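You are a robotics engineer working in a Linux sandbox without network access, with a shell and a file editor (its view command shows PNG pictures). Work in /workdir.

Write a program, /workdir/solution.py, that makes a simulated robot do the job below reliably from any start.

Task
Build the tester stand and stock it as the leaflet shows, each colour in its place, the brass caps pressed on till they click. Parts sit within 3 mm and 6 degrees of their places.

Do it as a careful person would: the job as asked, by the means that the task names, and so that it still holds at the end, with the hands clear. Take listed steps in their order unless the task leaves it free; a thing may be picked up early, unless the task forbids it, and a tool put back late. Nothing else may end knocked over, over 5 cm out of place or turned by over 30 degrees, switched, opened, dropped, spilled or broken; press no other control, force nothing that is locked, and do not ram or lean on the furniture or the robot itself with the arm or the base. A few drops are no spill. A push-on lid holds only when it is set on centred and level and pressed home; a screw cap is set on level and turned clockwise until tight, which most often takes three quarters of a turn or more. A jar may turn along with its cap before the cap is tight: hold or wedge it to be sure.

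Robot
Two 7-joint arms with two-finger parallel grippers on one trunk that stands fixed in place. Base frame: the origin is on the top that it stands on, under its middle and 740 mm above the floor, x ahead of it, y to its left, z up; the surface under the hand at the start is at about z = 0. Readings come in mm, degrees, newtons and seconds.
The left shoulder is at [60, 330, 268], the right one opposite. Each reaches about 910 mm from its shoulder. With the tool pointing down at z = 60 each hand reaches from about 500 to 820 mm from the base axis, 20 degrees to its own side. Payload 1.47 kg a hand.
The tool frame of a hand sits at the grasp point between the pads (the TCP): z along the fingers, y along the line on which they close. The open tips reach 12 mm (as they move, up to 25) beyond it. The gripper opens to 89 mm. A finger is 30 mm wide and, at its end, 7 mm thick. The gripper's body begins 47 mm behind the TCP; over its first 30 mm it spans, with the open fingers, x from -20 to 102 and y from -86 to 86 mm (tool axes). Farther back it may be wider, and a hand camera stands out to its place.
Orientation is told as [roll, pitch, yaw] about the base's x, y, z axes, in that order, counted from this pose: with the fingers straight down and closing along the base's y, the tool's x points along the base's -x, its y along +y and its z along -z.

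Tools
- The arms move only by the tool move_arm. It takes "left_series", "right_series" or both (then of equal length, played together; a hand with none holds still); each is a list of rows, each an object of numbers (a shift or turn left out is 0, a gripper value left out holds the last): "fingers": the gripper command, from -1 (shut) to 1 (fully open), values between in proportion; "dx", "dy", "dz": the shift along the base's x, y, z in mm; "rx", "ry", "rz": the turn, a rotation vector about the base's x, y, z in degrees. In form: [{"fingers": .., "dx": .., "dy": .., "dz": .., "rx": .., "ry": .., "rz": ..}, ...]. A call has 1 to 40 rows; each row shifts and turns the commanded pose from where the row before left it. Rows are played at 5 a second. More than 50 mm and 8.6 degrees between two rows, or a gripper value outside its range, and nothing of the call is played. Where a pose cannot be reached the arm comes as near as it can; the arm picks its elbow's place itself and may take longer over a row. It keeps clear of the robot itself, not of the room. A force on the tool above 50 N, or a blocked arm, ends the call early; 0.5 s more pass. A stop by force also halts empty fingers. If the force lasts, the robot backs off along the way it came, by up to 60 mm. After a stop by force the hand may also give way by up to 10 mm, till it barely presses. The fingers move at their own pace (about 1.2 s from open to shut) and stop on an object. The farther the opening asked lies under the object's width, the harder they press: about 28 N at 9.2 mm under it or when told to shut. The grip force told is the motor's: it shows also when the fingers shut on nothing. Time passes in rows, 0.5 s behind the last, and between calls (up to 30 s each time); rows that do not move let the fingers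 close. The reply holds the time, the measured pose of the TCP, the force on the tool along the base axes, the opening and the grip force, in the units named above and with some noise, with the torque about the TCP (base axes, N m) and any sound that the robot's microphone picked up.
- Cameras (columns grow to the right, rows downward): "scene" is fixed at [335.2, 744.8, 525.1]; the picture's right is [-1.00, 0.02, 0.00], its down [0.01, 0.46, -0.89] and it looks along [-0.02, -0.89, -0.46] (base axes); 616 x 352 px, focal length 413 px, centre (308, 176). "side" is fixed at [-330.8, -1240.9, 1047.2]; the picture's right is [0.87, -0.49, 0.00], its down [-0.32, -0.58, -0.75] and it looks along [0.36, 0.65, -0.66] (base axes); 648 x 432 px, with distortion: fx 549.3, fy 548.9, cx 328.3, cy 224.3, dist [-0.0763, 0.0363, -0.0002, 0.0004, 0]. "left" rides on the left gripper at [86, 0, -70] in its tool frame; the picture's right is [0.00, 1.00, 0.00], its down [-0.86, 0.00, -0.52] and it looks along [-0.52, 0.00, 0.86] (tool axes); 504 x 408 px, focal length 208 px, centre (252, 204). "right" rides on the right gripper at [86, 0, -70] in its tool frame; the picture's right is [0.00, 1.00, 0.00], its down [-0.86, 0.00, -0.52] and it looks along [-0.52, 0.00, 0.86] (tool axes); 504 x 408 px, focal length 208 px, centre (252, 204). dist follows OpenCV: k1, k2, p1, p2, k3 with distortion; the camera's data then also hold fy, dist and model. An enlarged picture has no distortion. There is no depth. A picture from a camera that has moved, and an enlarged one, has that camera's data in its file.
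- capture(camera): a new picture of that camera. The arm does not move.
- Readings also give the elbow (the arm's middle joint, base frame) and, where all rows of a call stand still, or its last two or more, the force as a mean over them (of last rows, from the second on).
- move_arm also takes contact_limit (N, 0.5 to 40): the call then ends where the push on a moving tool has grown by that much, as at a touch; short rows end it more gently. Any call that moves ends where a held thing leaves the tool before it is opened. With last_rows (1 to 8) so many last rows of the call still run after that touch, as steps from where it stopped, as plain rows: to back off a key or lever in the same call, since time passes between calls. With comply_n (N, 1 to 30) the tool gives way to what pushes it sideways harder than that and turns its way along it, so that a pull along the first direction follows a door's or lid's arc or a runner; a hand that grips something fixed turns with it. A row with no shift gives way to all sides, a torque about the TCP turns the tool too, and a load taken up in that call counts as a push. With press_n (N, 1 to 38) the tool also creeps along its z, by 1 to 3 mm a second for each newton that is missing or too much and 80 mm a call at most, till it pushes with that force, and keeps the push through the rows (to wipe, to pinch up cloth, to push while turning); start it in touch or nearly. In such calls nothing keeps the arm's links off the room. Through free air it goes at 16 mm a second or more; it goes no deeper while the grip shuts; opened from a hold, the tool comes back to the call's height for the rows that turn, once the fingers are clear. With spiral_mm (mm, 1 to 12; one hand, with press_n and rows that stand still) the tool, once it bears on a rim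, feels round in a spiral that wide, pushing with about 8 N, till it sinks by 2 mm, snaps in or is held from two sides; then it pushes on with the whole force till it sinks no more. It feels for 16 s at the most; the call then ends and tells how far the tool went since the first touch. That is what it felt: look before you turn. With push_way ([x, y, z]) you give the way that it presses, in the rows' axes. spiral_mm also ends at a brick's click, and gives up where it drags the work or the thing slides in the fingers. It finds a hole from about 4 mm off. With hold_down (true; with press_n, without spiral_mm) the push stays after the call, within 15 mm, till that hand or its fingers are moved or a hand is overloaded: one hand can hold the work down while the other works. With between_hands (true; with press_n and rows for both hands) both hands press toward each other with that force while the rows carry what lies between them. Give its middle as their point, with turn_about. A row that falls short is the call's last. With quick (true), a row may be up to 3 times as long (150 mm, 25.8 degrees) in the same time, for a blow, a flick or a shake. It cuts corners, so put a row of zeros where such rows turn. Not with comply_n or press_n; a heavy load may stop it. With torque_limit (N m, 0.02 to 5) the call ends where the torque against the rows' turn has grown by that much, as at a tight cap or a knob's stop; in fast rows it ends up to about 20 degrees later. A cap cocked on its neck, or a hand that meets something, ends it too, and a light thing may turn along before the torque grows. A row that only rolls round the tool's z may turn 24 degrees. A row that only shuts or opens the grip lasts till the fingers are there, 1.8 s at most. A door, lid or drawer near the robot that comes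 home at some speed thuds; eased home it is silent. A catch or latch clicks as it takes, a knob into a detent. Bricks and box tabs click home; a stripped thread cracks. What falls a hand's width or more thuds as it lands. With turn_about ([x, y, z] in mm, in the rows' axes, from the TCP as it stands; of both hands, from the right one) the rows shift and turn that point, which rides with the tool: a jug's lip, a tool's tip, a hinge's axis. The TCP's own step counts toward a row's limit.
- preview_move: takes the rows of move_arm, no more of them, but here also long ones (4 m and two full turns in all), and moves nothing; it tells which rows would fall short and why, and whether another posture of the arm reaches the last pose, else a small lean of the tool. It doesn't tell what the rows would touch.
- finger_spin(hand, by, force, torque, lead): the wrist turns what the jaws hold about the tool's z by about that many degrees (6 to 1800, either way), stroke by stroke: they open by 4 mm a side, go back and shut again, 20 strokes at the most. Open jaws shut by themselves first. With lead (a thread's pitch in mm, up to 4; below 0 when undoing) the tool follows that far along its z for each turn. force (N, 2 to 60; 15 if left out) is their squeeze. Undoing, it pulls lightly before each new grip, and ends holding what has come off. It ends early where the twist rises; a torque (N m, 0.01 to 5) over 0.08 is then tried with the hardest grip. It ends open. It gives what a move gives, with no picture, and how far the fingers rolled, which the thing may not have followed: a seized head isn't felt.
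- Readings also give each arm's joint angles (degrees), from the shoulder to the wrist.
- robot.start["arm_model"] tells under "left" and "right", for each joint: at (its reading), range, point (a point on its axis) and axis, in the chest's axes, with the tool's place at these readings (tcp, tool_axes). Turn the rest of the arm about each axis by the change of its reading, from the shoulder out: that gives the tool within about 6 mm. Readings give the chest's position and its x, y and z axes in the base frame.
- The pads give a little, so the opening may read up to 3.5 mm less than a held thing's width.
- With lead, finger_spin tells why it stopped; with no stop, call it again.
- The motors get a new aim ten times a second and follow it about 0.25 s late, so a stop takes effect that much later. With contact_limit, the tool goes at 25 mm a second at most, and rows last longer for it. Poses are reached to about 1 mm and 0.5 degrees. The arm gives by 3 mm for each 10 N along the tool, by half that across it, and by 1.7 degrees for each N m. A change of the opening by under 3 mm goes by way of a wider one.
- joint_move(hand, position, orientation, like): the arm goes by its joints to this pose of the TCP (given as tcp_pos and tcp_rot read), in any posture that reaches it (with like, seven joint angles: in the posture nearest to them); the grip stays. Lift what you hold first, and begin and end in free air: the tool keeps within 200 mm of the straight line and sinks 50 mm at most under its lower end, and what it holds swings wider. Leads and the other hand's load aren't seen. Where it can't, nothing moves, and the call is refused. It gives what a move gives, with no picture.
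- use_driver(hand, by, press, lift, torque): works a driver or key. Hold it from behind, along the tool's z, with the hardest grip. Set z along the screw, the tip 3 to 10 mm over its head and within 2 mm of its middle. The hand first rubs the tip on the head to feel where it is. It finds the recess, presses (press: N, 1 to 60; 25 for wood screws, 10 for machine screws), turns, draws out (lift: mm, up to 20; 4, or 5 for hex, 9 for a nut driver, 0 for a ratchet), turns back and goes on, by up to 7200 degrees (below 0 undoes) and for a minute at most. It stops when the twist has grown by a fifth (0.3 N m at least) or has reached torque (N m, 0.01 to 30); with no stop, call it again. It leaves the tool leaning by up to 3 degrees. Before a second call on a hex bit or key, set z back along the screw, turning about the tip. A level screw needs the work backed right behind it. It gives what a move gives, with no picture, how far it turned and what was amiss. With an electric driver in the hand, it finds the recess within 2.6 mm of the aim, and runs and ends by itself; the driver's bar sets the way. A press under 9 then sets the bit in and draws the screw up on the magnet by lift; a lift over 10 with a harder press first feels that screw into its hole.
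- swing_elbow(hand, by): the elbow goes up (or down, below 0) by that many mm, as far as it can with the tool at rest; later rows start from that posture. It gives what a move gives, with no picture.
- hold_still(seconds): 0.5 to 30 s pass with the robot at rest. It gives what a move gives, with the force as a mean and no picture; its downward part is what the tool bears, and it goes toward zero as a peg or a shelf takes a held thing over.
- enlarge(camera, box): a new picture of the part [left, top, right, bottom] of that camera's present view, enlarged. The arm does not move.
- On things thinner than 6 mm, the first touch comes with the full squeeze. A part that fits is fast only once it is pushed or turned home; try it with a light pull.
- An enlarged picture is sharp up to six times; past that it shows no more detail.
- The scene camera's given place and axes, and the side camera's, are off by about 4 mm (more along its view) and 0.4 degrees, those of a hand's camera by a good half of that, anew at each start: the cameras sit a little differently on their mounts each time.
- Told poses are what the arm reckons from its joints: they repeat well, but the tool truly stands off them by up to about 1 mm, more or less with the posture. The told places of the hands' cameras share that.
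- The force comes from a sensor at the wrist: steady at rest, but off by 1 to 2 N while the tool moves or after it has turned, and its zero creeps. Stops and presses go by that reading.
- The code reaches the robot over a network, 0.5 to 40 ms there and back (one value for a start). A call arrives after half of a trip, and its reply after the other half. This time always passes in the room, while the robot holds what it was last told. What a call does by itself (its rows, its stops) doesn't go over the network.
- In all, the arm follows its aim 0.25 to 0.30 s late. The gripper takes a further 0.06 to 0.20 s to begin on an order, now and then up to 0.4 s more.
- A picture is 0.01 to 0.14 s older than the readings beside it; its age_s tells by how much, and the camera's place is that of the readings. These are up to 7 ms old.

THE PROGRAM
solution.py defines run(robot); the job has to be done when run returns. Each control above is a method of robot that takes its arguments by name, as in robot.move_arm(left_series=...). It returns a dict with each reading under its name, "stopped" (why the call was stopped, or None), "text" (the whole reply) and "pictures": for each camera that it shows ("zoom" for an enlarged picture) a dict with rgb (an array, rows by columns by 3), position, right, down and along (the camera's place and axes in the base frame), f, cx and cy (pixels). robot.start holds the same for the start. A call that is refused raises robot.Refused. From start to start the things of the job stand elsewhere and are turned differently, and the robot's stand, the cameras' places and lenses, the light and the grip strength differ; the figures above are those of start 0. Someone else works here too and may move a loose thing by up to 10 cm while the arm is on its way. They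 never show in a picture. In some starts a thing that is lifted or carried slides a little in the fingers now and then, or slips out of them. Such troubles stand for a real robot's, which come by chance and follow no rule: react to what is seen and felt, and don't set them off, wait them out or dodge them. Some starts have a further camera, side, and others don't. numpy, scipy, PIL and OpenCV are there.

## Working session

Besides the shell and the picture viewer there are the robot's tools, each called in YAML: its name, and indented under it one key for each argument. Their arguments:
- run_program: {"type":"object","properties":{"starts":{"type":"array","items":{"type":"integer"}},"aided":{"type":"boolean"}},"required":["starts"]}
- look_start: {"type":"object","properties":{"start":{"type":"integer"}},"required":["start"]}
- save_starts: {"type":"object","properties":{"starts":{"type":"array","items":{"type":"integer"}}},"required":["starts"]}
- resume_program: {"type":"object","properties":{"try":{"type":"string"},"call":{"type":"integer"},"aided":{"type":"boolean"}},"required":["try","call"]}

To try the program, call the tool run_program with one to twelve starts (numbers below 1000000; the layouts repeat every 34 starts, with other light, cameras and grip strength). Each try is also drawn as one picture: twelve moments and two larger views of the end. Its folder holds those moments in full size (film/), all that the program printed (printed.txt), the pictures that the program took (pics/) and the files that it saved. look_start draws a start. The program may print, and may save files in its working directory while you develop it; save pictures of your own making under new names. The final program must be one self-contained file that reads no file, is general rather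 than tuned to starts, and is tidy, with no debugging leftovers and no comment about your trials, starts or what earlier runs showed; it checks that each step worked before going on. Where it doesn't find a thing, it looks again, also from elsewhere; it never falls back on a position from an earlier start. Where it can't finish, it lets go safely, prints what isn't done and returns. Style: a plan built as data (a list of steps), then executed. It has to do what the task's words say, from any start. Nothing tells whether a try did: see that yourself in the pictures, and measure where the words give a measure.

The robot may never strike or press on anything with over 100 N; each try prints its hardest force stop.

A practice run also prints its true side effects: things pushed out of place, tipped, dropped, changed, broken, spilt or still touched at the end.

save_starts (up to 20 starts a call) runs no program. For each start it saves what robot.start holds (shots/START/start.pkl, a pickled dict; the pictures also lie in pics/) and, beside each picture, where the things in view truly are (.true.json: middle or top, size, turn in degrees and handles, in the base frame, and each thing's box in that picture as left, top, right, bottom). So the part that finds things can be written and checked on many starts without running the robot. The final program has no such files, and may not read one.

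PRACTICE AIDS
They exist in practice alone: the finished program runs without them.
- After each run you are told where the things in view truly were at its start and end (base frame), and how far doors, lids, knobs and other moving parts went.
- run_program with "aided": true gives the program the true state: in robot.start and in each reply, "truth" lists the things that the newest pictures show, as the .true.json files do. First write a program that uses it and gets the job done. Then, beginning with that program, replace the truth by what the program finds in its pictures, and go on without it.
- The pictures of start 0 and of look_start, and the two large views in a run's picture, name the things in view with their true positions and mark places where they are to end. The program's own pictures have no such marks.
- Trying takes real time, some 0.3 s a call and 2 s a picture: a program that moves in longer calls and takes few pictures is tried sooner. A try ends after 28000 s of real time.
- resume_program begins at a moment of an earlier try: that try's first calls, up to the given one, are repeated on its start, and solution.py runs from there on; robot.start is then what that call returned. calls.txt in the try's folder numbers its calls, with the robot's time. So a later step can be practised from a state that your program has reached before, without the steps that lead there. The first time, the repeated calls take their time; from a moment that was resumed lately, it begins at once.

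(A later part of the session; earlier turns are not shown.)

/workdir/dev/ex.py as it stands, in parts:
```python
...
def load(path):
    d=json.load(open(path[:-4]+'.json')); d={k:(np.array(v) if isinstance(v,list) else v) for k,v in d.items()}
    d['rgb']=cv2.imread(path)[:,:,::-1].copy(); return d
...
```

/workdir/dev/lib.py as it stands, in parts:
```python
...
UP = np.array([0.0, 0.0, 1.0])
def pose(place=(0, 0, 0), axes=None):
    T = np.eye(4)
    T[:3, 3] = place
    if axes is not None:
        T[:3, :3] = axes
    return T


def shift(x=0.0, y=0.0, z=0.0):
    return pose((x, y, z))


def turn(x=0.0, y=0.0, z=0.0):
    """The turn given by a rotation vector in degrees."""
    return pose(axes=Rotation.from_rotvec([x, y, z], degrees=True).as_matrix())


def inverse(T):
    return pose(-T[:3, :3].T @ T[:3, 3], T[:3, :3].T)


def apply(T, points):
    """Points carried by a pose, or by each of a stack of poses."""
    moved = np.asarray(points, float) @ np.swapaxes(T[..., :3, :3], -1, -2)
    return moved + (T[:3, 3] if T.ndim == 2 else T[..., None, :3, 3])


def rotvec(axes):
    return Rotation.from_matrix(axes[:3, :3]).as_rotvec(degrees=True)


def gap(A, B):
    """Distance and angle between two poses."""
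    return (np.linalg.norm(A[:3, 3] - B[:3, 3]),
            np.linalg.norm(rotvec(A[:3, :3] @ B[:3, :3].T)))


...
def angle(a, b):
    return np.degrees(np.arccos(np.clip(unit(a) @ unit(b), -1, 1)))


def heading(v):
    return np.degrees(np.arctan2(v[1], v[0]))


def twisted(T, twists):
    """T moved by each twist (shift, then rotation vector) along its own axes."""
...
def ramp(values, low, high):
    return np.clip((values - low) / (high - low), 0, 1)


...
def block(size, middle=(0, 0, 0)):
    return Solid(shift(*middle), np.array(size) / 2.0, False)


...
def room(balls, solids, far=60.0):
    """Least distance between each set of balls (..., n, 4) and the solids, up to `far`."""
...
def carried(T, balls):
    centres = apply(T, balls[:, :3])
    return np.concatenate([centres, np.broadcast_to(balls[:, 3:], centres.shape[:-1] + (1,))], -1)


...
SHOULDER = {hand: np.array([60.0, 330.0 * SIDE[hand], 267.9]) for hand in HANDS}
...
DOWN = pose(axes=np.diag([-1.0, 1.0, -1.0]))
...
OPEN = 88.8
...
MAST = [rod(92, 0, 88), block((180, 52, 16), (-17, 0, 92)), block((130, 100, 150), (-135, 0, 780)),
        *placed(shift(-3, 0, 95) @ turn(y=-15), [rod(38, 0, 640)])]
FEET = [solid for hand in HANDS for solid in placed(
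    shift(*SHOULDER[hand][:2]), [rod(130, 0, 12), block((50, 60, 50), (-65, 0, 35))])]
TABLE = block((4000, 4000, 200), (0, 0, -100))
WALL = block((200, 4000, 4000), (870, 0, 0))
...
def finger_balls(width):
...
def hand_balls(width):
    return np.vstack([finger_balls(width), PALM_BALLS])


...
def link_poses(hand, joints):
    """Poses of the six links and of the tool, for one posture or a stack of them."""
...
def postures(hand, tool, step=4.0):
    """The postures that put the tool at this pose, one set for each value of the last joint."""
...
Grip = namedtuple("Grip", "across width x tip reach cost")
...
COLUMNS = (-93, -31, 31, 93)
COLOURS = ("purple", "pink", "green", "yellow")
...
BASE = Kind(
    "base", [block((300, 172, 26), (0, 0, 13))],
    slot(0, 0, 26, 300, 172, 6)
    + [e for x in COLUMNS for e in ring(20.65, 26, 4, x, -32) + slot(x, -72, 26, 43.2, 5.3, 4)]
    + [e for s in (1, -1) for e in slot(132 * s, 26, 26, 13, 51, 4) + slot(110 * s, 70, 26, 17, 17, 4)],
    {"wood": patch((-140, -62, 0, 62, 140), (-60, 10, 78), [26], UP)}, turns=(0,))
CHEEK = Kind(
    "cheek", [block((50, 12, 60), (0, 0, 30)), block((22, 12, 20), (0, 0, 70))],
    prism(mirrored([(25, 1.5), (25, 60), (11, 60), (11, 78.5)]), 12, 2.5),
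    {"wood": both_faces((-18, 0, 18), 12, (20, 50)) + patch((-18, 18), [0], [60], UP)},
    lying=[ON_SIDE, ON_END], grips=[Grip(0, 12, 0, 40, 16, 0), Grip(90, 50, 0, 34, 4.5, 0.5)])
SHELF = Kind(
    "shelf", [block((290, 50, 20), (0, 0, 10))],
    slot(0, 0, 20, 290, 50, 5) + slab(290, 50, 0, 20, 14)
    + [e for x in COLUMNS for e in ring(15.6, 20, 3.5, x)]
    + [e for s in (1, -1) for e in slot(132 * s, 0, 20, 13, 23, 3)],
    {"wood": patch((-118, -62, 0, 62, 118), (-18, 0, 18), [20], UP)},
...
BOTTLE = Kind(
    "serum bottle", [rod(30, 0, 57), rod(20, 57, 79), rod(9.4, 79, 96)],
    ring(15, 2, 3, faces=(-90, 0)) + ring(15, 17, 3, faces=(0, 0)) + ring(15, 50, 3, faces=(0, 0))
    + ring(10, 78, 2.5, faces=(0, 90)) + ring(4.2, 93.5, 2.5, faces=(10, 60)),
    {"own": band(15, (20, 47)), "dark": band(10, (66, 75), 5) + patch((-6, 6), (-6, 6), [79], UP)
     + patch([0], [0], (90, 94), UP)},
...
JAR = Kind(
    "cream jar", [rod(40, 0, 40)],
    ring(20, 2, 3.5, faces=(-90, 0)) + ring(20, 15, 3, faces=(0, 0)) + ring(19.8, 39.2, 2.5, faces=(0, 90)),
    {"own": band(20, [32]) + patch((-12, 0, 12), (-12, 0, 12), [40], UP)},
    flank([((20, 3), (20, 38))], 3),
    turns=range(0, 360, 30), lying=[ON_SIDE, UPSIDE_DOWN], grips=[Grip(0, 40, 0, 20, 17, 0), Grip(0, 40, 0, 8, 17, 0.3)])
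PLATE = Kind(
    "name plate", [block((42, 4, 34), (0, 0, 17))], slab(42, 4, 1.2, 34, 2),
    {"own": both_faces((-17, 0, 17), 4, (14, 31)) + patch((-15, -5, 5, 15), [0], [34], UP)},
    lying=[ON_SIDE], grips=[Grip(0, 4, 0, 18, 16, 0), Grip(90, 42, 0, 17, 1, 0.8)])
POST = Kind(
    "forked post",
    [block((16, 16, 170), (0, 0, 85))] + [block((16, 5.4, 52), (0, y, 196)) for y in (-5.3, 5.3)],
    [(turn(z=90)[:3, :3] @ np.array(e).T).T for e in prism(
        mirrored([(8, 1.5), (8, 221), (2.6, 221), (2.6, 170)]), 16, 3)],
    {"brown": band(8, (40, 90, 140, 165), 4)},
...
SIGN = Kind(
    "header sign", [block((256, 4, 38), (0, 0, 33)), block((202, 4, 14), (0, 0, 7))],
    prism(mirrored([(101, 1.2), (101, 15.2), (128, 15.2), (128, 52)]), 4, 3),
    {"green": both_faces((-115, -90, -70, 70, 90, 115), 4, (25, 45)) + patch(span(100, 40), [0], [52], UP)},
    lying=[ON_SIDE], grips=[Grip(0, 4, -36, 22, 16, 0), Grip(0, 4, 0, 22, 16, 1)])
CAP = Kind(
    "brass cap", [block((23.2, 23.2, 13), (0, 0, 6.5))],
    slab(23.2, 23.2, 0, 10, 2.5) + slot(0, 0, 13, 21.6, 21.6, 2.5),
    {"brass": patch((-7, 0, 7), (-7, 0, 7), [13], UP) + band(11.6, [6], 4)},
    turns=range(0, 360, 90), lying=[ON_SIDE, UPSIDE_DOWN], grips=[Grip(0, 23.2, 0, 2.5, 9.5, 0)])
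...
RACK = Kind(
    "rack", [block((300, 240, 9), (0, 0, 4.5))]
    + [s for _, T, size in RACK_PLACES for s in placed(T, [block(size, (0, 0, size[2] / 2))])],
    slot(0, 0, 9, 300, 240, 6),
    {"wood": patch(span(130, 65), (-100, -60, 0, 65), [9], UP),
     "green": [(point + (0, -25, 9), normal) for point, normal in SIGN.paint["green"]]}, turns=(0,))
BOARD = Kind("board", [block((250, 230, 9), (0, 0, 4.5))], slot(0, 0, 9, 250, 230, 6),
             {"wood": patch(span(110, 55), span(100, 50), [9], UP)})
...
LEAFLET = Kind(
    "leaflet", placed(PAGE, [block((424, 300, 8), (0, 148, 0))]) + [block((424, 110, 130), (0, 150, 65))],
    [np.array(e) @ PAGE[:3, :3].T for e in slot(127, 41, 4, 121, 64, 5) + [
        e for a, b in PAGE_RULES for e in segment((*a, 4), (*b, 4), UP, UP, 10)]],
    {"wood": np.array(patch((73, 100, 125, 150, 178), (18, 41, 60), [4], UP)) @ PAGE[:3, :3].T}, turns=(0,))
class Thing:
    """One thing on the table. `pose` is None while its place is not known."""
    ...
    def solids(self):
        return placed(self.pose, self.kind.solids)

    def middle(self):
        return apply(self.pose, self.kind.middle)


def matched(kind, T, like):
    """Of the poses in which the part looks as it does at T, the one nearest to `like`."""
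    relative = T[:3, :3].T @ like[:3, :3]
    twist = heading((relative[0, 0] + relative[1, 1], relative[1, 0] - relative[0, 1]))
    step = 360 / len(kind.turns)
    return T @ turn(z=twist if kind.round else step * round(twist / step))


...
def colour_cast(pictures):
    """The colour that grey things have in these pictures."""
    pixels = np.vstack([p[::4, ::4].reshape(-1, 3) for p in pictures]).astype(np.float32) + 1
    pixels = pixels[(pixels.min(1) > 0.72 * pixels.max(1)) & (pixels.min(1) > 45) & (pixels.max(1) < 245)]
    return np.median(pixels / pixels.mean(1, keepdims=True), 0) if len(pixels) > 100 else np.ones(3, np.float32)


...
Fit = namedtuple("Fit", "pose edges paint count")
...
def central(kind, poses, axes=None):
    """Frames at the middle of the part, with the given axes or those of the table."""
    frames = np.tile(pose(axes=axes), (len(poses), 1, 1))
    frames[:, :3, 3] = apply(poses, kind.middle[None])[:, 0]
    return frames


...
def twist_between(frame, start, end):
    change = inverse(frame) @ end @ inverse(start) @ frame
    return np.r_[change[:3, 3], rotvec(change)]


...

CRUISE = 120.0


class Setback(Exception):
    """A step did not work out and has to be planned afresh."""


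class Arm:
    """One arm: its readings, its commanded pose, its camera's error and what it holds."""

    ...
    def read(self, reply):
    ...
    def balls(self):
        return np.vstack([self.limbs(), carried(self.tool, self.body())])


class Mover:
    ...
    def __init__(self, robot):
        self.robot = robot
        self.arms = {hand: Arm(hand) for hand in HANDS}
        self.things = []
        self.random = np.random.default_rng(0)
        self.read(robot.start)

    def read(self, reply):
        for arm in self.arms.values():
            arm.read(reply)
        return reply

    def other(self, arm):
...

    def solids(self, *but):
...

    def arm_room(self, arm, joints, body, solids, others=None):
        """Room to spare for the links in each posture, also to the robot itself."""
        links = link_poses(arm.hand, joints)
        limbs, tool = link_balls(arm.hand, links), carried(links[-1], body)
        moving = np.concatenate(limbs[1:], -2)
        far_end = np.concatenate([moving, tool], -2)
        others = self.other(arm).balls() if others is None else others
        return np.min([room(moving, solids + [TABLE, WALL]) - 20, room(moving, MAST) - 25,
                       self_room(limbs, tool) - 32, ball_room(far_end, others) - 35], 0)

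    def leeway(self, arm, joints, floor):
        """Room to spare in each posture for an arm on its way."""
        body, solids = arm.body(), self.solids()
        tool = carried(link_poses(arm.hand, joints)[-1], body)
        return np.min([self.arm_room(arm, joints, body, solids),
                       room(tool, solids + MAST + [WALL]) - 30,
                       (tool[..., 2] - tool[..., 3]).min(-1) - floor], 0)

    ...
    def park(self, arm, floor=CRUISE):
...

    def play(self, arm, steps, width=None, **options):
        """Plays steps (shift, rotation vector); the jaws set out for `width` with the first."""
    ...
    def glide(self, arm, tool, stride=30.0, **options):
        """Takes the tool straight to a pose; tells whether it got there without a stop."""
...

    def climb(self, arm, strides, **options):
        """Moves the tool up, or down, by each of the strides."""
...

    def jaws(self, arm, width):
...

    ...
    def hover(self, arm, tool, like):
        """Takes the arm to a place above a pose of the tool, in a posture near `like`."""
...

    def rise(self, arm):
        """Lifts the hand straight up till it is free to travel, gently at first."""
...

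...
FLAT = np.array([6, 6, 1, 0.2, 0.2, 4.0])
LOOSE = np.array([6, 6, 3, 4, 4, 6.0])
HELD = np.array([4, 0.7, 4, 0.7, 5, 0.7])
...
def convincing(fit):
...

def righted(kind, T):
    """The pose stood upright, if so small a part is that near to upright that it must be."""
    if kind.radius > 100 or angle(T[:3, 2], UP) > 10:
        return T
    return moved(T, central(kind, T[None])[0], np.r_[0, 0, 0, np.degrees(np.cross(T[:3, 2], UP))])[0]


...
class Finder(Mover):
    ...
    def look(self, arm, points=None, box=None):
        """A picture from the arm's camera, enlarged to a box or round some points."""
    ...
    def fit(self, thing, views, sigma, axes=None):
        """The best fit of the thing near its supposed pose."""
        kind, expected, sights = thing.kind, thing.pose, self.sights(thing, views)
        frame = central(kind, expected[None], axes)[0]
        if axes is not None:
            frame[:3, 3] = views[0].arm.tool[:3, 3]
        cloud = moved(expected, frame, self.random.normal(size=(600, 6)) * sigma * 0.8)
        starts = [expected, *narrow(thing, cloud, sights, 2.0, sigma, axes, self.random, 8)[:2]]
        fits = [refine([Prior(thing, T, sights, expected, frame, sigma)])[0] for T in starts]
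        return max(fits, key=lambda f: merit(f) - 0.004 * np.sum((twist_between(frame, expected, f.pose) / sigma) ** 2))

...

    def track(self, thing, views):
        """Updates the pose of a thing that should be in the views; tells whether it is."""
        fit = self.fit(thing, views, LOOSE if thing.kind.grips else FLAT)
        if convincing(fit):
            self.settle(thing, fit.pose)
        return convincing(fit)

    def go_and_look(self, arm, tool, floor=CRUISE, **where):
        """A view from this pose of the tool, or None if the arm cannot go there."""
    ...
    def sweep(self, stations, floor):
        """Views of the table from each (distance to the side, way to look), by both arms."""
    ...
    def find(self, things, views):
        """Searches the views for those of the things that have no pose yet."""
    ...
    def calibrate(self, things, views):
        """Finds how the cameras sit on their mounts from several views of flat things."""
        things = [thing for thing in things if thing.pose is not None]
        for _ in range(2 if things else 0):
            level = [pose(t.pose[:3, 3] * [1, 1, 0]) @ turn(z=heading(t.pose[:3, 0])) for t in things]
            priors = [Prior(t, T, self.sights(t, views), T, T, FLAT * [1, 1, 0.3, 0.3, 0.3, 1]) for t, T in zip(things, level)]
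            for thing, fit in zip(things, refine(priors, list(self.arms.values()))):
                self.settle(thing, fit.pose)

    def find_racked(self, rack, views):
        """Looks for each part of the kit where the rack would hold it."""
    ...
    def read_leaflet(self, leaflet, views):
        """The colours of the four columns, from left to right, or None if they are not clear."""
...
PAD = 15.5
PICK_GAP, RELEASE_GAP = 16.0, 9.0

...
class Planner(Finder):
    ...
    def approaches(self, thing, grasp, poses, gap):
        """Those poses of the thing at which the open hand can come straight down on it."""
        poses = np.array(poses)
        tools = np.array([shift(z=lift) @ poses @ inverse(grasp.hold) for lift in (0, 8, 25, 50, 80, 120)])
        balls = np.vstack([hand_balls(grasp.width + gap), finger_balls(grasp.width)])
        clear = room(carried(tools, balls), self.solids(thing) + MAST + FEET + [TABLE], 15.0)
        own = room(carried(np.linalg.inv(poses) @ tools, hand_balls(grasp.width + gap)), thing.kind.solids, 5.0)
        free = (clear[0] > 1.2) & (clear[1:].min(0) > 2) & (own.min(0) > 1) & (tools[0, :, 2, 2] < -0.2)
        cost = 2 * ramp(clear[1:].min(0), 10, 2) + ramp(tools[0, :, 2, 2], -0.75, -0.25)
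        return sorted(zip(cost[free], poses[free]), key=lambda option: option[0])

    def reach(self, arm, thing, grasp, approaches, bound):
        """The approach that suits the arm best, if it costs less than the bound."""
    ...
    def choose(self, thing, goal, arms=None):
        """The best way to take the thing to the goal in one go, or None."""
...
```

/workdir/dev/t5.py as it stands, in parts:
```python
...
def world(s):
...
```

```bash
cd /workdir && python3 - <<'E'
p='src/g_grasping.py'; s=open(p).read()
s=s.replace("PICK_GAP, RELEASE_GAP = 16.0, 9.0","PICK_GAP, RELEASE_GAP = 16.0, 7.0")
a=s.index("        balls = np.vstack([hand_balls(grasp.width + gap), finger_balls"); b=s.index("        cost = 2 * ramp(clear")
s=s[:a]+'''        balls, solids = hand_balls(grasp.width + gap), self.solids(thing) + MAST + FEET + [TABLE]
        clear = room(carried(tools, balls), solids, 15.0)
        shut = room(carried(tools[0], finger_balls(grasp.width)), solids, 5.0)
        own = room(carried(np.linalg.inv(poses) @ tools, balls), thing.kind.solids, 5.0)
        free = (np.vstack([clear, shut, own]).min(0) > 1.2) & (tools[0, :, 2, 2] < -0.2)
'''+s[b:]
s=s.replace("cost = 2 * ramp(clear[1:].min(0), 10, 2)","cost = 1.5 * ramp(clear[1:].min(0), 8, 1)")
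open(p,'w').write(s)
p='src/c_parts.py'; s=open(p).read()
s=s.replace("Grip(0, 4, 0, 18, 16, 0), Grip(90, 42, 0, 17, 1, 0.8)","Grip(0, 4, 0, 20, 16, 0), Grip(90, 42, 0, 17, 1, 1.5)")
open(p,'w').write(s)
E
cat > src/h_building.py <<'E'
# ---------------------------------------------------------------- building

SEATED = np.array([1.0, 1.0, 1.0, 1.0, 1.0, 2.5])


class Step:
    """One part goes `depth` deep into its seat (a pose on the base), borne by earlier steps."""

    def __init__(self, kind, colour, seat, depth, bearers=(), click=False):
        self.kind, self.colour, self.seat, self.depth = kind, colour, seat, depth
        self.bearers, self.click = bearers, click
        self.thing, self.done = None, False

    def __str__(self):
        return f"{Thing(self.kind, self.colour)} at {self.seat[0, 3]:+.0f} mm"


def leaflet_steps(colours):
    """The leaflet's steps in their order, for these colours of the columns."""
    columns = list(zip(colours, COLUMNS))
    cheeks = [Step(CHEEK, None, shift(x, 26, 10) @ turn(z=90), 16) for x in (-132, 132)]
    shelf = Step(SHELF, None, shift(0, 26, 70), 20, cheeks)
    bottles = [Step(BOTTLE, colour, shift(x, 26, 75), 15, [shelf]) for colour, x in columns]
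    jars = [Step(JAR, colour, shift(x, -32, 10), 16) for colour, x in columns]
    plates = [Step(PLATE, colour, shift(x, -72, 14), 12) for colour, x in columns]
    posts = [Step(POST, None, shift(x, 70, 4), 22) for x in (-110, 110)]
    sign = Step(SIGN, None, shift(0, 70, 160), 66, posts)
    caps = [Step(CAP, None, shift(z=212) @ post.seat, 10, [post], click=True) for post in posts]
    return [*cheeks, shelf, *bottles, *jars, *plates, *posts, sign, *caps]


def misfit(kind, T, wanted):
    """How far the worst corner of the part is from where it is wanted."""
    return np.linalg.norm(apply(T, kind.corners) - apply(matched(kind, wanted, T), kind.corners), axis=1).max()


class Builder(Planner):
    """Carries out the steps."""

    def __init__(self, robot):
        super().__init__(robot)
        self.leaflet, self.base, self.rack, self.board = (Thing(kind) for kind in (LEAFLET, BASE, RACK, BOARD))
        self.parts = [Thing(step.kind, step.colour) for step in leaflet_steps(COLOURS)]
        self.things = [self.base, self.leaflet, self.rack, self.board, *self.parts]

    def survey(self):
        """Finds everything on the table, and reads the colours off the leaflet."""
        flat = [self.base, self.rack, self.board]
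        self.keep_out = [UNSEEN] + fences(-520, 520)
        views = self.sweep([(520, 1), (270, 1), (400, -1), (130, -1)], UNSEEN_TOP + 30)
        for arm in self.arms.values():
            arm.cast = colour_cast([view.rgb for view in views if view.arm is arm])
        for count in (1, 4):
            self.find(self.things[:count], views)
            self.calibrate(flat, views)
        self.find_racked(self.rack, views)
        self.find(self.parts, views)
        sides = [thing.middle()[1] for thing in self.things if thing.pose is not None]
        self.keep_out = fences(min(sides) - 120, max(sides) + 120)
        self.calibrate(flat, views + self.circle(flat))
        return self.read_leaflet(self.leaflet, views)

    def circle(self, things):
        """Close views from all round, by each arm, of the flat thing that suits it."""
        views = []
        for arm in reversed(self.arms.values()):
            self.park(self.other(arm))
            thing = min(things, key=lambda t: abs(np.linalg.norm(t.middle() - SHOULDER[arm.hand]) - 450) - 130 * (t is self.base))
            for yaw in (-135, -45, 45, 135):
                for height in (170, 230, 290):
                    view = self.go_and_look(arm, pose(thing.middle()) @ turn(z=yaw) @ shift(-40, 0, height) @ DOWN)
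                    if view:
                        views.append(view)
                        break
        return views

    def seat(self, step):
        """Where the part has to end, given how the base and the bearers really stand."""
        T = self.base.pose @ step.seat
        if len(step.bearers) == 1:
            bearer, = step.bearers
            drawn = self.base.pose @ bearer.seat
            return matched(bearer.kind, bearer.thing.pose, drawn) @ inverse(drawn) @ T
        if step.bearers:
            first, second = (apply(b.thing.pose, UP * b.kind.corners[:, 2].max()) for b in step.bearers)
            return pose([*(first + second)[:2] / 2, T[2, 3]]) @ turn(z=heading(second - first))
        return T

    def pick(self, thing, choice):
        arm, grasp = choice.arm, choice.grasp
        self.park(self.other(arm))
        self.hover(arm, choice.pick.part @ inverse(grasp.hold), choice.pick.joints)
        views = []
        for height in (22, 0):
            views.append(self.look(arm, apply(thing.pose, thing.kind.corners)))
            if not self.track(thing, views):
                raise Setback(f"the {thing} is not where it was")
            part = matched(thing.kind, thing.pose, choice.pick.part)
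            if misfit(thing.kind, part, choice.pick.part) > 12:
                raise Setback(f"the {thing} has moved")
            tool = part @ inverse(grasp.hold)
            if not self.glide(arm, shift(z=height) @ tool, 30 if height else 3,
                              width=grasp.width + PICK_GAP, contact_limit=8 if height else 5):
                raise Setback(f"something is in the way of the {thing}")
        self.jaws(arm, 0)
        if not -3.8 < arm.width - grasp.width < 2:
            raise Setback(f"the jaws missed the {thing}")
        offset = twist_between(arm.tool, arm.tool @ grasp.hold, part)
        arm.load, arm.hold, thing.holder = thing, twisted(np.eye(4), offset * [1, 0, 1, 0, 1, 0])[0] @ grasp.hold, None
        self.rise(arm)

    def measure(self, arm, step):
        """Sees how the load sits in the fingers and where its seat is; gives the tool's goal."""
        thing = arm.load
        near = np.vstack([apply(T, thing.kind.corners) for T in (thing.pose, self.seat(step))])
        views = [self.look(arm), self.look(arm, near)]
        fit = self.fit(thing, views, HELD, arm.tool[:3, :3])
        if not convincing(fit):
            raise Setback(f"the {thing} is not seen in the fingers")
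        thing.pose, arm.hold = fit.pose, inverse(arm.tool) @ fit.pose
        if not self.track(self.base, views):
            raise Setback("the base is not where it was")
        for bearer in step.bearers:
            self.track(bearer.thing, views, SEATED)
        return matched(thing.kind, self.seat(step), thing.pose) @ inverse(arm.hold)

    def line_up(self, arm, step, height):
        """Brings the load to this height right above its seat."""
        for _ in range(4):
            tool = shift(z=height) @ self.measure(arm, step)
            if misfit(step.kind, shift(z=arm.tool[2, 3] - tool[2, 3]) @ tool @ arm.hold, arm.load.pose) < 0.6:
                return
            self.glide(arm, tool @ inverse(arm.tool) @ arm.aim, contact_limit=6)

    def insert(self, arm, step, reach):
        thing = arm.load
        self.hover(arm, reach.part @ inverse(arm.hold), reach.joints)
        tool = self.measure(arm, step)
        self.glide(arm, shift(z=step.depth + 5) @ tool, contact_limit=6)
        self.line_up(arm, step, step.depth + 4)
        above = thing.pose[2, 3] - self.seat(step)[2, 3]
        strides = [1.2] * 7 + [3.0] * int((above - 11) // 3)
        strides += [1.0] * int(above + 8 - sum(strides))
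        self.climb(arm, -np.array(strides), contact_limit=5)
        print(step, "ends at", (inverse(self.base.pose) @ thing.pose)[:3, 3].round(1))
        if step.click:
            for force in (10, 20, 30, 38):
                reply = self.play(arm, np.zeros((5, 6)), press_n=force, push_way=[0, 0, -1])
                print(force, (inverse(self.base.pose) @ thing.pose)[:3, 3].round(1), reply["text"][-200:])

    def release(self, arm):
        arm.load = None
        self.jaws(arm, arm.width + RELEASE_GAP + 1)
        self.rise(arm)

    def carry_out(self, step):
        goal = self.seat(step)
        options = [(self.choose(thing, goal), thing) for thing in self.parts
                   if (thing.kind, thing.colour) == (step.kind, step.colour) and thing.pose is not None and not thing.holder]
        options = [option for option in options if option[0]]
        if not options:
            raise Setback(f"no way to take the {step}")
        choice, step.thing = min(options, key=lambda option: option[0].cost)
        self.pick(step.thing, choice)
        self.insert(choice.arm, step, choice.place)
        self.release(choice.arm)
        views = [self.look(choice.arm), self.look(choice.arm, apply(step.thing.pose, step.kind.corners))]
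        self.track(self.base, views)
        self.track(step.thing, views)
        step.thing.holder = self.base
        print("   seen at", (inverse(self.base.pose) @ step.thing.pose)[:3, 3].round(1))


E
cat > src/z_main.py <<'E'
def run(robot):
    builder = Builder(robot)
    for step in leaflet_steps(builder.survey()):
        try:
            builder.carry_out(step)
        except Setback as trouble:
            print(step, trouble)
            for arm in builder.arms.values():
                if arm.load:
                    return
                builder.jaws(arm, 60)
                builder.rise(arm)
            if step.kind in (CHEEK, SHELF, POST):
                return
E
python3 - <<'E'
p='/workdir/src/f_finding.py'; s=open(p).read()
s=s.replace('''    def track(self, thing, views):
        """Updates the pose of a thing that should be in the views; tells whether it is."""
        fit = self.fit(thing, views, LOOSE if thing.kind.grips else FLAT)
''','''    def track(self, thing, views, sigma=LOOSE):
        """Updates the pose of a thing that should be in the views; tells whether it is."""
        fit = self.fit(thing, views, sigma if thing.kind.grips else FLAT)
''')
s=s.replace('''        frame = central(kind, expected[None], axes)[0]
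''','''        if not kind.grips:
            expected = laid_flat(expected)
        frame = central(kind, expected[None], axes)[0]
''')
s=s.replace("level = [pose(t.pose[:3, 3] * [1, 1, 0]) @ turn(z=heading(t.pose[:3, 0])) for t in things]","level = [laid_flat(thing.pose) for thing in things]")
s=s.replace('''def righted(''','''def laid_flat(T):
    return pose(T[:3, 3] * [1, 1, 0]) @ turn(z=heading(T[:3, 0]))


def righted(''')
open(p,'w').write(s)
p='/workdir/src/e_motion.py'; s=open(p).read()
s=s.replace('''CRUISE = 120.0
''','''CRUISE = 120.0
UNSEEN_TOP = 245.0
UNSEEN = block((500, 1800, UNSEEN_TOP), (550, 0, UNSEEN_TOP / 2))


def fences(right, left):
    """Solids that keep the elbows out of the room beside the table's ends, which is not seen."""
    return [block((600, 600, 2000), (-130, y, 0)) for y in (min(right, -520) - 300, max(left, 520) + 300)]
''')
s=s.replace("        self.things = []\n","        self.things, self.keep_out = [], []\n")
s=s.replace("room(moving, solids + [TABLE, WALL]) - 20","room(moving, solids + self.keep_out + [TABLE, WALL]) - 20")
s=s.replace("room(tool, solids + MAST + [WALL]) - 30","room(tool, solids + self.keep_out + MAST + [WALL]) - 30")
open(p,'w').write(s)
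E
cat > build.sh <<'E'
#!/bin/bash
# concatenates the sources; further files given as arguments are appended
cd /workdir
cat src/[a-z]_*.py "$@" > solution.py
cat src/[a-z]_*.py > dev/lib.py
python3 -m py_compile solution.py
E
cat > dev/dbg.py <<'E'

# ---- development logging
import pickle as _pickle, time as _time, traceback as _tb, builtins as _b
np.set_printoptions(suppress=True, precision=1, linewidth=200)
class _D: log=None; t=0; looks=[]; calls=0
def _log(*a):
    if _D.log is None: _D.log=open('log.txt','w')
    _b.print('%4d %4.0f'%(_D.calls,_D.t),*a,file=_D.log,flush=True)
def print(*a): _log('##',*a)
def _wrap(cls,name,after=None,before=None):
    old=getattr(cls,name)
    def new(self,*a,**k):
        c=before(self,*a,**k) if before else None
        r=old(self,*a,**k)
        if after: after(self,r,c,*a,**k)
        return r
    setattr(cls,name,new)
class _Robot:
    def __init__(s,r): s.r=r; s.start=r.start; s.Refused=r.Refused
    def __getattr__(s,n):
        f=getattr(s.r,n)
        def g(**k):
            _D.calls+=1
            try: r=f(**k)
            except s.Refused as e: _log('REFUSED',n,str(e)[:200]); raise
            _D.t=r.get('t',_D.t)
            tx=r.get('text','')
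            for l in tx.split('\n'):
                if any(w in l for w in('sound','heard','click','thud','went since')): _log('   TEXT',l[:200])
            return r
        return g
def _state(m): return [(t.kind.name,t.colour,t.pose,t.holder is not None) for t in m.things]
def _look(m,v,c,arm,*a,**k):
    v.n=_D.calls
    _D.looks.append(dict(n=_D.calls,hand=arm.hand,tool=arm.tool,mount=arm.mount,cast=arm.cast,f=v.f,centre=v.centre,width=arm.width,joints={h:x.joints for h,x in m.arms.items()},other=m.other(arm).balls(),load=m.things.index(arm.load) if arm.load else None,things=_state(m)))
_wrap(Finder,'look',_look)
def _fit(m,f,c,thing,views,sigma,axes=None):
    fr=central(thing.kind,c[None],axes)[0]
    _log('  fit',thing,[v.n for v in views],'%d/%d n%d'%(100*f.edges,100*f.paint,f.count),'HELD' if axes is not None else '',twist_between(fr,c,f.pose),'' if convincing(f) else 'BAD')
_wrap(Finder,'fit',_fit,lambda m,thing,*a,**k: thing.pose)
_wrap(Finder,'search',lambda m,f,c,thing,views,*a,**k:_log('  search',thing,f and ('%d/%d n%d'%(100*f.edges,100*f.paint,f.count),apply(f.pose,thing.kind.middle),round(angle(f.pose[:3,2],UP))),'' if convincing(f) else 'BAD'))
_wrap(Finder,'calibrate',lambda m,r,c,th,views:_log('  mounts',len(views),*[twist_between(np.eye(4),np.eye(4),a.mount).round(2).tolist() for a in m.arms.values()]))
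def _play(m,r,c,arm,steps,width=None,**o):
    _log('  play',arm.hand[0],len(steps),np.sum(steps,0),'w%.1f'%arm.width,'F',arm.force,'err',np.r_[arm.tool[:3,3]-arm.aim[:3,3],rotvec(arm.tool@inverse(arm.aim))],'moved',arm.tool[:3,3]-c[:3,3],r['stopped'] or '')
_wrap(Mover,'play',_play,lambda m,arm,*a,**k:arm.tool)
_wrap(Mover,'swing',lambda m,r,c,arm,j,*a:_log('  swing',arm.hand[0],arm.joints.round().astype(int).tolist(),arm.tool[:3,3].round(),'dq %.0f'%np.abs(arm.joints-j).max()))
def _choose(m,ch,c,thing,*a,**k):
    _log('CHOOSE',thing,ch and (ch.arm.hand,'%.1f'%ch.cost,'w%g'%ch.grasp.width,'tilt %d'%round(np.degrees(np.arctan2(ch.grasp.hold[0,2],-ch.grasp.hold[2,2])))))
_wrap(Planner,'choose',_choose)
_run=run
def run(robot):
    t=_time.time()
    try: _run(_Robot(robot))
    except Exception: _log(_tb.format_exc()); _b.print(_tb.format_exc()[-300:])
    _log('END real %.0f cpu %.0f'%(_time.time()-t,_time.process_time()))
    _pickle.dump(_D.looks,open('looks.pkl','wb'))
E
./build.sh dev/dbg.py; python3 dev/t5.py 13 0
```

```text
13 1s che r1.3 t15, che r0.8 t0, she r0.8 t0, pubot r0.6 t0, pibot l0.6 t0, grbot r0.7 t0, yebot l0.9 t15, pujar l1.0 t-15, pijar l1.0 t-15, grjar l1.2 t-15, yejar l2.1 t-15, pupla r1.4 t0, pipla r3.4 t45, grpla r1.6 t15, yepla l1.4 t15, pos r0.6 t0, pos r0.5 t0, sig r0.5 t0, cap r0.9 t0, cap l0.9 t15
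0 1s che r2.0 t30, che r0.7 t0, she r0.9 t0, pubot r1.1 t15, pibot l0.7 t0, grbot l0.7 t0, yebot r0.7 t0, pujar r3.6 t45, pijar r1.7 t30, grjar r1.2 t-15, yejar r1.0 t-15, pupla r1.5 t-30, pipla r1.6 t-30, grpla r1.6 t-15, yepla r1.5 t-15, pos r0.6 t0, pos r0.5 t0, sig r0.5 t0, cap r0.8 t0, cap l1.7 t-30
```

```bash
cd /workdir && cat > dev/mock.py <<'E'
import sys,pickle; sys.path[:0]=['/workdir/dev','/workdir']
from lib import *
class Mock:
    class Refused(Exception): pass
    def __init__(s,n):
        s.start=pickle.load(open(f'/workdir/shots/{n}/start.pkl','rb')); s.st=dict(s.start); s.n=0; s.b=None
    def set(s,h,q):
        T=link_poses(h,q)[-1]
        s.st[h+'_tcp_pos']=T[:3,3].tolist(); s.st[h+'_tcp_rot']=Rotation.from_matrix((T@DOWN)[:3,:3]).as_euler('xyz',degrees=True).tolist(); s.st[h+'_joint angles']=list(q); s.n+=1
        return dict(s.st)
    def joint_move(s,hand,position,orientation,like): return s.set(hand,np.array(like))
    def capture(s,camera): return dict(pictures={camera:s.start['pictures'][camera]})
    def enlarge(s,camera,box): return dict(pictures={'zoom':s.start['pictures'][camera]})
    def move_arm(s,left_series=None,right_series=None,**o):
        h='left' if left_series else 'right'; q=np.array(s.st[h+'_joint angles']); T=link_poses(h,q)[-1]
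        rows=left_series or right_series; assert len(rows)<=40
        for r in rows:
            d=np.array([r.get(k,0) for k in('dx','dy','dz','rx','ry','rz')]); assert np.linalg.norm(d[:3])<=50 and np.linalg.norm(d[3:])<=8.6
            T=pose(T[:3,3]+d[:3],(turn(*d[3:])@T)[:3,:3])
            if 'fingers' in r: s.st[h+'_width']=max((r['fingers']+1)/2*OPEN,s.b.expect if s.b and r['fingers']==-1 else 0)
        if np.abs([[r.get(k,0) for k in('dx','dy','dz','rx','ry','rz')] for r in rows]).max()>0:
            Q=postures(h,T,0.5)
            if len(Q): q=Q[np.argmin(((Q-q)**2).sum(1))]
            else: print('UNREACHABLE')
        return s.set(h,q)
E
cat > dev/t6.py <<'E'
from t5 import *
import lib
class B(Builder):
    def search(s,th,views):
        for w in s.W:
            if w.kind is th.kind and w.colour==th.colour and w.pose is not None and not any(t.pose is not None and t.kind is th.kind and gap(t.pose,w.pose)[0]<10 for t in s.things): return Fit(w.pose,.7,.9,100)
    def fit(s,th,views,sigma,axes=None): return Fit(th.pose,.7,.9,100)
    def calibrate(s,*a): pass
    def read_leaflet(s,*a): return COLOURS
    def pick(s,th,ch): s.expect=ch.grasp.width; super().pick(th,ch)
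for n in map(int,sys.argv[1:]):
    r=Mock(n); b=B(r); r.b=b; b.W=world(n); lib.Builder=lambda r:b; t=time.process_time()
    lib.print=lambda *a: None if any(w in str(a) for w in('ends at','seen at')) or isinstance(a[0],int) else print(*a)
    lib.run(r); print(n,r.n,'calls %.0fs'%(time.process_time()-t))
E
python3 dev/t6.py 13 0 12 8
```

```text
13 260 calls 4s
0 255 calls 4s
12 263 calls 4s
8 264 calls 4s
```

run_program:
  starts: [2,13,14,15]

```text
start 2: the program ran to its end; ended at 725 s after 592 calls; force stops 0; side effects: none; picture: runs/015_start2/film.png
truly, at the start (base frame, mm): tester stand base middle [415.0, -183.0, 13.0], turned 179.0 degrees; shelf cheek middle [240.0, -395.0, 49.0], turned -90.0 degrees; forked post middle [460.0, -395.0, 120.0], turned -90.0 degrees; shelf cheek middle [325.0, -395.0, 49.0], turned -90.0 degrees; forked post middle [460.0, -340.0, 120.0], turned -90.0 degrees; bottle shelf middle [378.0, -636.0, 10.0], turned -26.0 degrees; header sign middle [345.0, -450.0, 35.0], turned 0.0 degrees; purple serum tester middle [211.0, 158.0, 57.0], turned 77.0 degrees; purple cream tester middle [118.0, 193.0, 20.0], turned -121.0 degrees; purple name plate middle [335.0, -337.0, 26.0], turned -90.0 degrees; pink serum tester middle [234.0, 262.0, 57.0], turned 72.0 degrees; pink cream tester middle [132.0, -61.0, 20.0], turned 107.0 degrees; pink name plate middle [225.0, -337.0, 26.0], turned -90.0 degrees; green serum tester middle [191.0, 90.0, 57.0], turned -29.0 degrees; green cream tester middle [429.0, 144.0, 29.0], turned 85.0 degrees; green name plate middle [390.0, -337.0, 26.0], turned -90.0 degrees
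truly, at the end (base frame, mm): tester stand base middle [415.0, -183.0, 13.0], turned 179.0 degrees; shelf cheek middle [282.0, -222.0, 49.0], turned -2.0 degrees; forked post middle [431.0, -234.0, 61.0], turned 92.0 degrees; shelf cheek middle [547.0, -224.0, 48.0], turned 180.0 degrees; forked post middle [403.0, -312.0, 37.0], turned 0.0 degrees; bottle shelf middle [414.0, -151.0, 36.0], turned 178.0 degrees; header sign middle [411.0, -292.0, 52.0], turned -5.0 degrees; purple serum tester middle [515.0, -322.0, 18.0], turned -88.0 degrees; purple cream tester middle [507.0, -167.0, 66.0], turned 23.0 degrees; purple name plate middle [510.0, -113.0, 27.0], turned -1.0 degrees; pink serum tester middle [435.0, -269.0, 41.0], turned -150.0 degrees; pink cream tester middle [446.0, -161.0, 66.0], turned -166.0 degrees; pink name plate middle [446.0, -109.0, 28.0], turned -2.0 degrees; green serum tester middle [384.0, -211.0, 74.0], turned -148.0 degrees; green cream tester middle [384.0, -156.0, 66.0], turned 165.0 degrees; green name plate middle [386.0, -111.0, 27.0], turned 179.0 degrees

start 13: the program ran to its end; ended at 757 s after 552 calls; force stops 0; side effects: none; picture: runs/015_start13/film.png
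truly, at the start (base frame, mm): tester stand base middle [280.0, -120.0, 13.0], turned -90.0 degrees; shelf cheek middle [240.0, -395.0, 49.0], turned -90.0 degrees; forked post middle [460.0, -395.0, 120.0], turned -90.0 degrees; shelf cheek middle [325.0, -395.0, 49.0], turned -90.0 degrees; forked post middle [460.0, -340.0, 120.0], turned -90.0 degrees; bottle shelf middle [222.0, -618.0, 10.0], turned 167.0 degrees; header sign middle [345.0, -450.0, 35.0], turned 0.0 degrees; purple serum tester middle [448.0, -35.0, 48.0], turned -140.0 degrees; purple cream tester middle [271.0, 315.0, 25.0], turned -169.0 degrees; purple name plate middle [335.0, -337.0, 26.0], turned -90.0 degrees; pink serum tester middle [360.0, 281.0, 57.0], turned -26.0 degrees; pink cream tester middle [381.0, 355.0, 20.0], turned -22.0 degrees; pink name plate middle [225.0, -337.0, 26.0], turned -90.0 degrees; green serum tester middle [237.0, 199.0, 57.0], turned -26.0 degrees; green cream tester middle [131.0, 125.0, 20.0], turned 148.0 degrees; green name plate middle [390.0, -337.0, 26.0], turned -90.0 degrees
truly, at the end (base frame, mm): tester stand base middle [280.0, -120.0, 13.0], turned -90.0 degrees; shelf cheek middle [306.0, -251.0, 50.0], turned -90.0 degrees; forked post middle [350.0, 101.0, 27.0], turned -90.0 degrees; shelf cheek middle [306.0, 14.0, 50.0], turned -90.0 degrees; forked post middle [350.0, -340.0, 32.0], turned 89.0 degrees; bottle shelf middle [305.0, -116.0, 90.0], turned 89.0 degrees; header sign middle [341.0, -127.0, 56.0], turned 89.0 degrees; purple serum tester middle [306.0, -19.0, 126.0], turned 99.0 degrees; purple cream tester middle [244.0, -26.0, 37.0], turned -12.0 degrees; purple name plate middle [208.0, -27.0, 27.0], turned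 90.0 degrees; pink serum tester middle [306.0, -82.0, 130.0], turned -97.0 degrees; pink cream tester middle [248.0, -89.0, 30.0], turned 122.0 degrees; pink name plate middle [208.0, -89.0, 27.0], turned 90.0 degrees; green serum tester middle [305.0, -143.0, 135.0], turned 170.0 degrees; green cream tester middle [247.0, -151.0, 30.0], turned -71.0 degrees; green name plate middle [208.0, -158.0, 36.0], turned -91.0 degrees

start 14: the program ran to its end; ended at 224 s after 131 calls; force stops 0; side effects: none; picture: runs/015_start14/film.png
truly, at the start (base frame, mm): tester stand base middle [265.0, -124.0, 13.0], turned -92.0 degrees; shelf cheek middle [240.0, -395.0, 49.0], turned -90.0 degrees; forked post middle [460.0, -395.0, 120.0], turned -90.0 degrees; shelf cheek middle [325.0, -395.0, 49.0], turned -90.0 degrees; forked post middle [460.0, -340.0, 120.0], turned -90.0 degrees; bottle shelf middle [406.0, -556.0, 17.0], turned 172.0 degrees; header sign middle [345.0, -450.0, 35.0], turned 0.0 degrees; purple serum tester middle [362.0, 354.0, 48.0], turned -124.0 degrees; purple cream tester middle [412.0, 175.0, 29.0], turned -117.0 degrees; purple name plate middle [335.0, -337.0, 26.0], turned -90.0 degrees; pink serum tester middle [353.0, 252.0, 57.0], turned -122.0 degrees; pink cream tester middle [333.0, 127.0, 29.0], turned -97.0 degrees; pink name plate middle [225.0, -337.0, 26.0], turned -90.0 degrees; green serum tester middle [119.0, 209.0, 48.0], turned -31.0 degrees; green cream tester middle [249.0, 367.0, 20.0], turned -136.0 degrees; green name plate middle [390.0, -337.0, 26.0], turned -90.0 degrees
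truly, at the end (base frame, mm): tester stand base middle [265.0, -124.0, 13.0], turned -92.0 degrees; shelf cheek middle [286.0, -257.0, 50.0], turned -92.0 degrees; forked post middle [460.0, -395.0, 120.0], turned -90.0 degrees; shelf cheek middle [307.0, 6.0, 47.0], turned -92.0 degrees; forked post middle [460.0, -340.0, 120.0], turned -90.0 degrees; bottle shelf middle [290.0, -125.0, 84.0], turned 88.0 degrees; header sign middle [345.0, -450.0, 35.0], turned 0.0 degrees; purple serum tester middle [358.0, 354.0, 48.0], turned -123.0 degrees; purple cream tester middle [412.0, 175.0, 29.0], turned -117.0 degrees; purple name plate middle [335.0, -337.0, 26.0], turned -90.0 degrees; pink serum tester middle [353.0, 252.0, 57.0], turned -122.0 degrees; pink cream tester middle [333.0, 127.0, 29.0], turned -97.0 degrees; pink name plate middle [225.0, -337.0, 26.0], turned -90.0 degrees; green serum tester middle [119.0, 209.0, 48.0], turned -31.0 degrees; green cream tester middle [249.0, 367.0, 20.0], turned -136.0 degrees; green name plate middle [390.0, -337.0, 26.0], turned -90.0 degrees

start 15: the program ran to its end; ended at 544 s after 406 calls; force stops 0; side effects: tester citrus tag is still touched; picture: runs/015_start15/film.png
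truly, at the start (base frame, mm): tester stand base middle [280.0, -20.0, 13.0], turned -90.0 degrees; shelf cheek middle [240.0, -295.0, 49.0], turned -90.0 degrees; forked post middle [460.0, -295.0, 120.0], turned -90.0 degrees; shelf cheek middle [325.0, -295.0, 49.0], turned -90.0 degrees; forked post middle [460.0, -240.0, 120.0], turned -90.0 degrees; bottle shelf middle [420.0, -447.0, 19.0], turned -160.0 degrees; header sign middle [345.0, -350.0, 35.0], turned 0.0 degrees; purple serum tester middle [117.0, 95.0, 48.0], turned 15.0 degrees; purple cream tester middle [327.0, 355.0, 29.0], turned -110.0 degrees; purple name plate middle [335.0, -237.0, 26.0], turned -90.0 degrees; pink serum tester middle [410.0, 247.0, 57.0], turned 117.0 degrees; pink cream tester middle [146.0, 274.0, 20.0], turned -89.0 degrees; pink name plate middle [225.0, -237.0, 26.0], turned -90.0 degrees; green serum tester middle [425.0, -31.0, 48.0], turned 133.0 degrees; green cream tester middle [318.0, 226.0, 29.0], turned -124.0 degrees; green name plate middle [390.0, -237.0, 26.0], turned -90.0 degrees
truly, at the end (base frame, mm): tester stand base middle [280.0, -20.0, 13.0], turned -90.0 degrees; shelf cheek middle [306.0, -152.0, 50.0], turned 90.0 degrees; forked post middle [460.0, -295.0, 120.0], turned -90.0 degrees; shelf cheek middle [306.0, 112.0, 50.0], turned -90.0 degrees; forked post middle [460.0, -240.0, 120.0], turned -90.0 degrees; bottle shelf middle [306.0, -19.0, 80.0], turned -90.0 degrees; header sign middle [345.0, -350.0, 35.0], turned 0.0 degrees; purple serum tester middle [306.0, 74.0, 123.0], turned -86.0 degrees; purple cream tester middle [248.0, 73.0, 30.0], turned 94.0 degrees; purple name plate middle [208.0, 73.0, 27.0], turned -90.0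 degrees; pink serum tester middle [306.0, 11.0, 123.0], turned 125.0 degrees; pink cream tester middle [146.0, 274.0, 20.0], turned -89.0 degrees; pink name plate middle [209.0, 10.0, 34.0], turned 92.0 degrees; green serum tester middle [306.0, -50.0, 123.0], turned -50.0 degrees; green cream tester middle [247.0, -51.0, 30.0], turned 121.0 degrees; green name plate middle [208.0, -48.0, 35.0], turned -90.0 degrees
```

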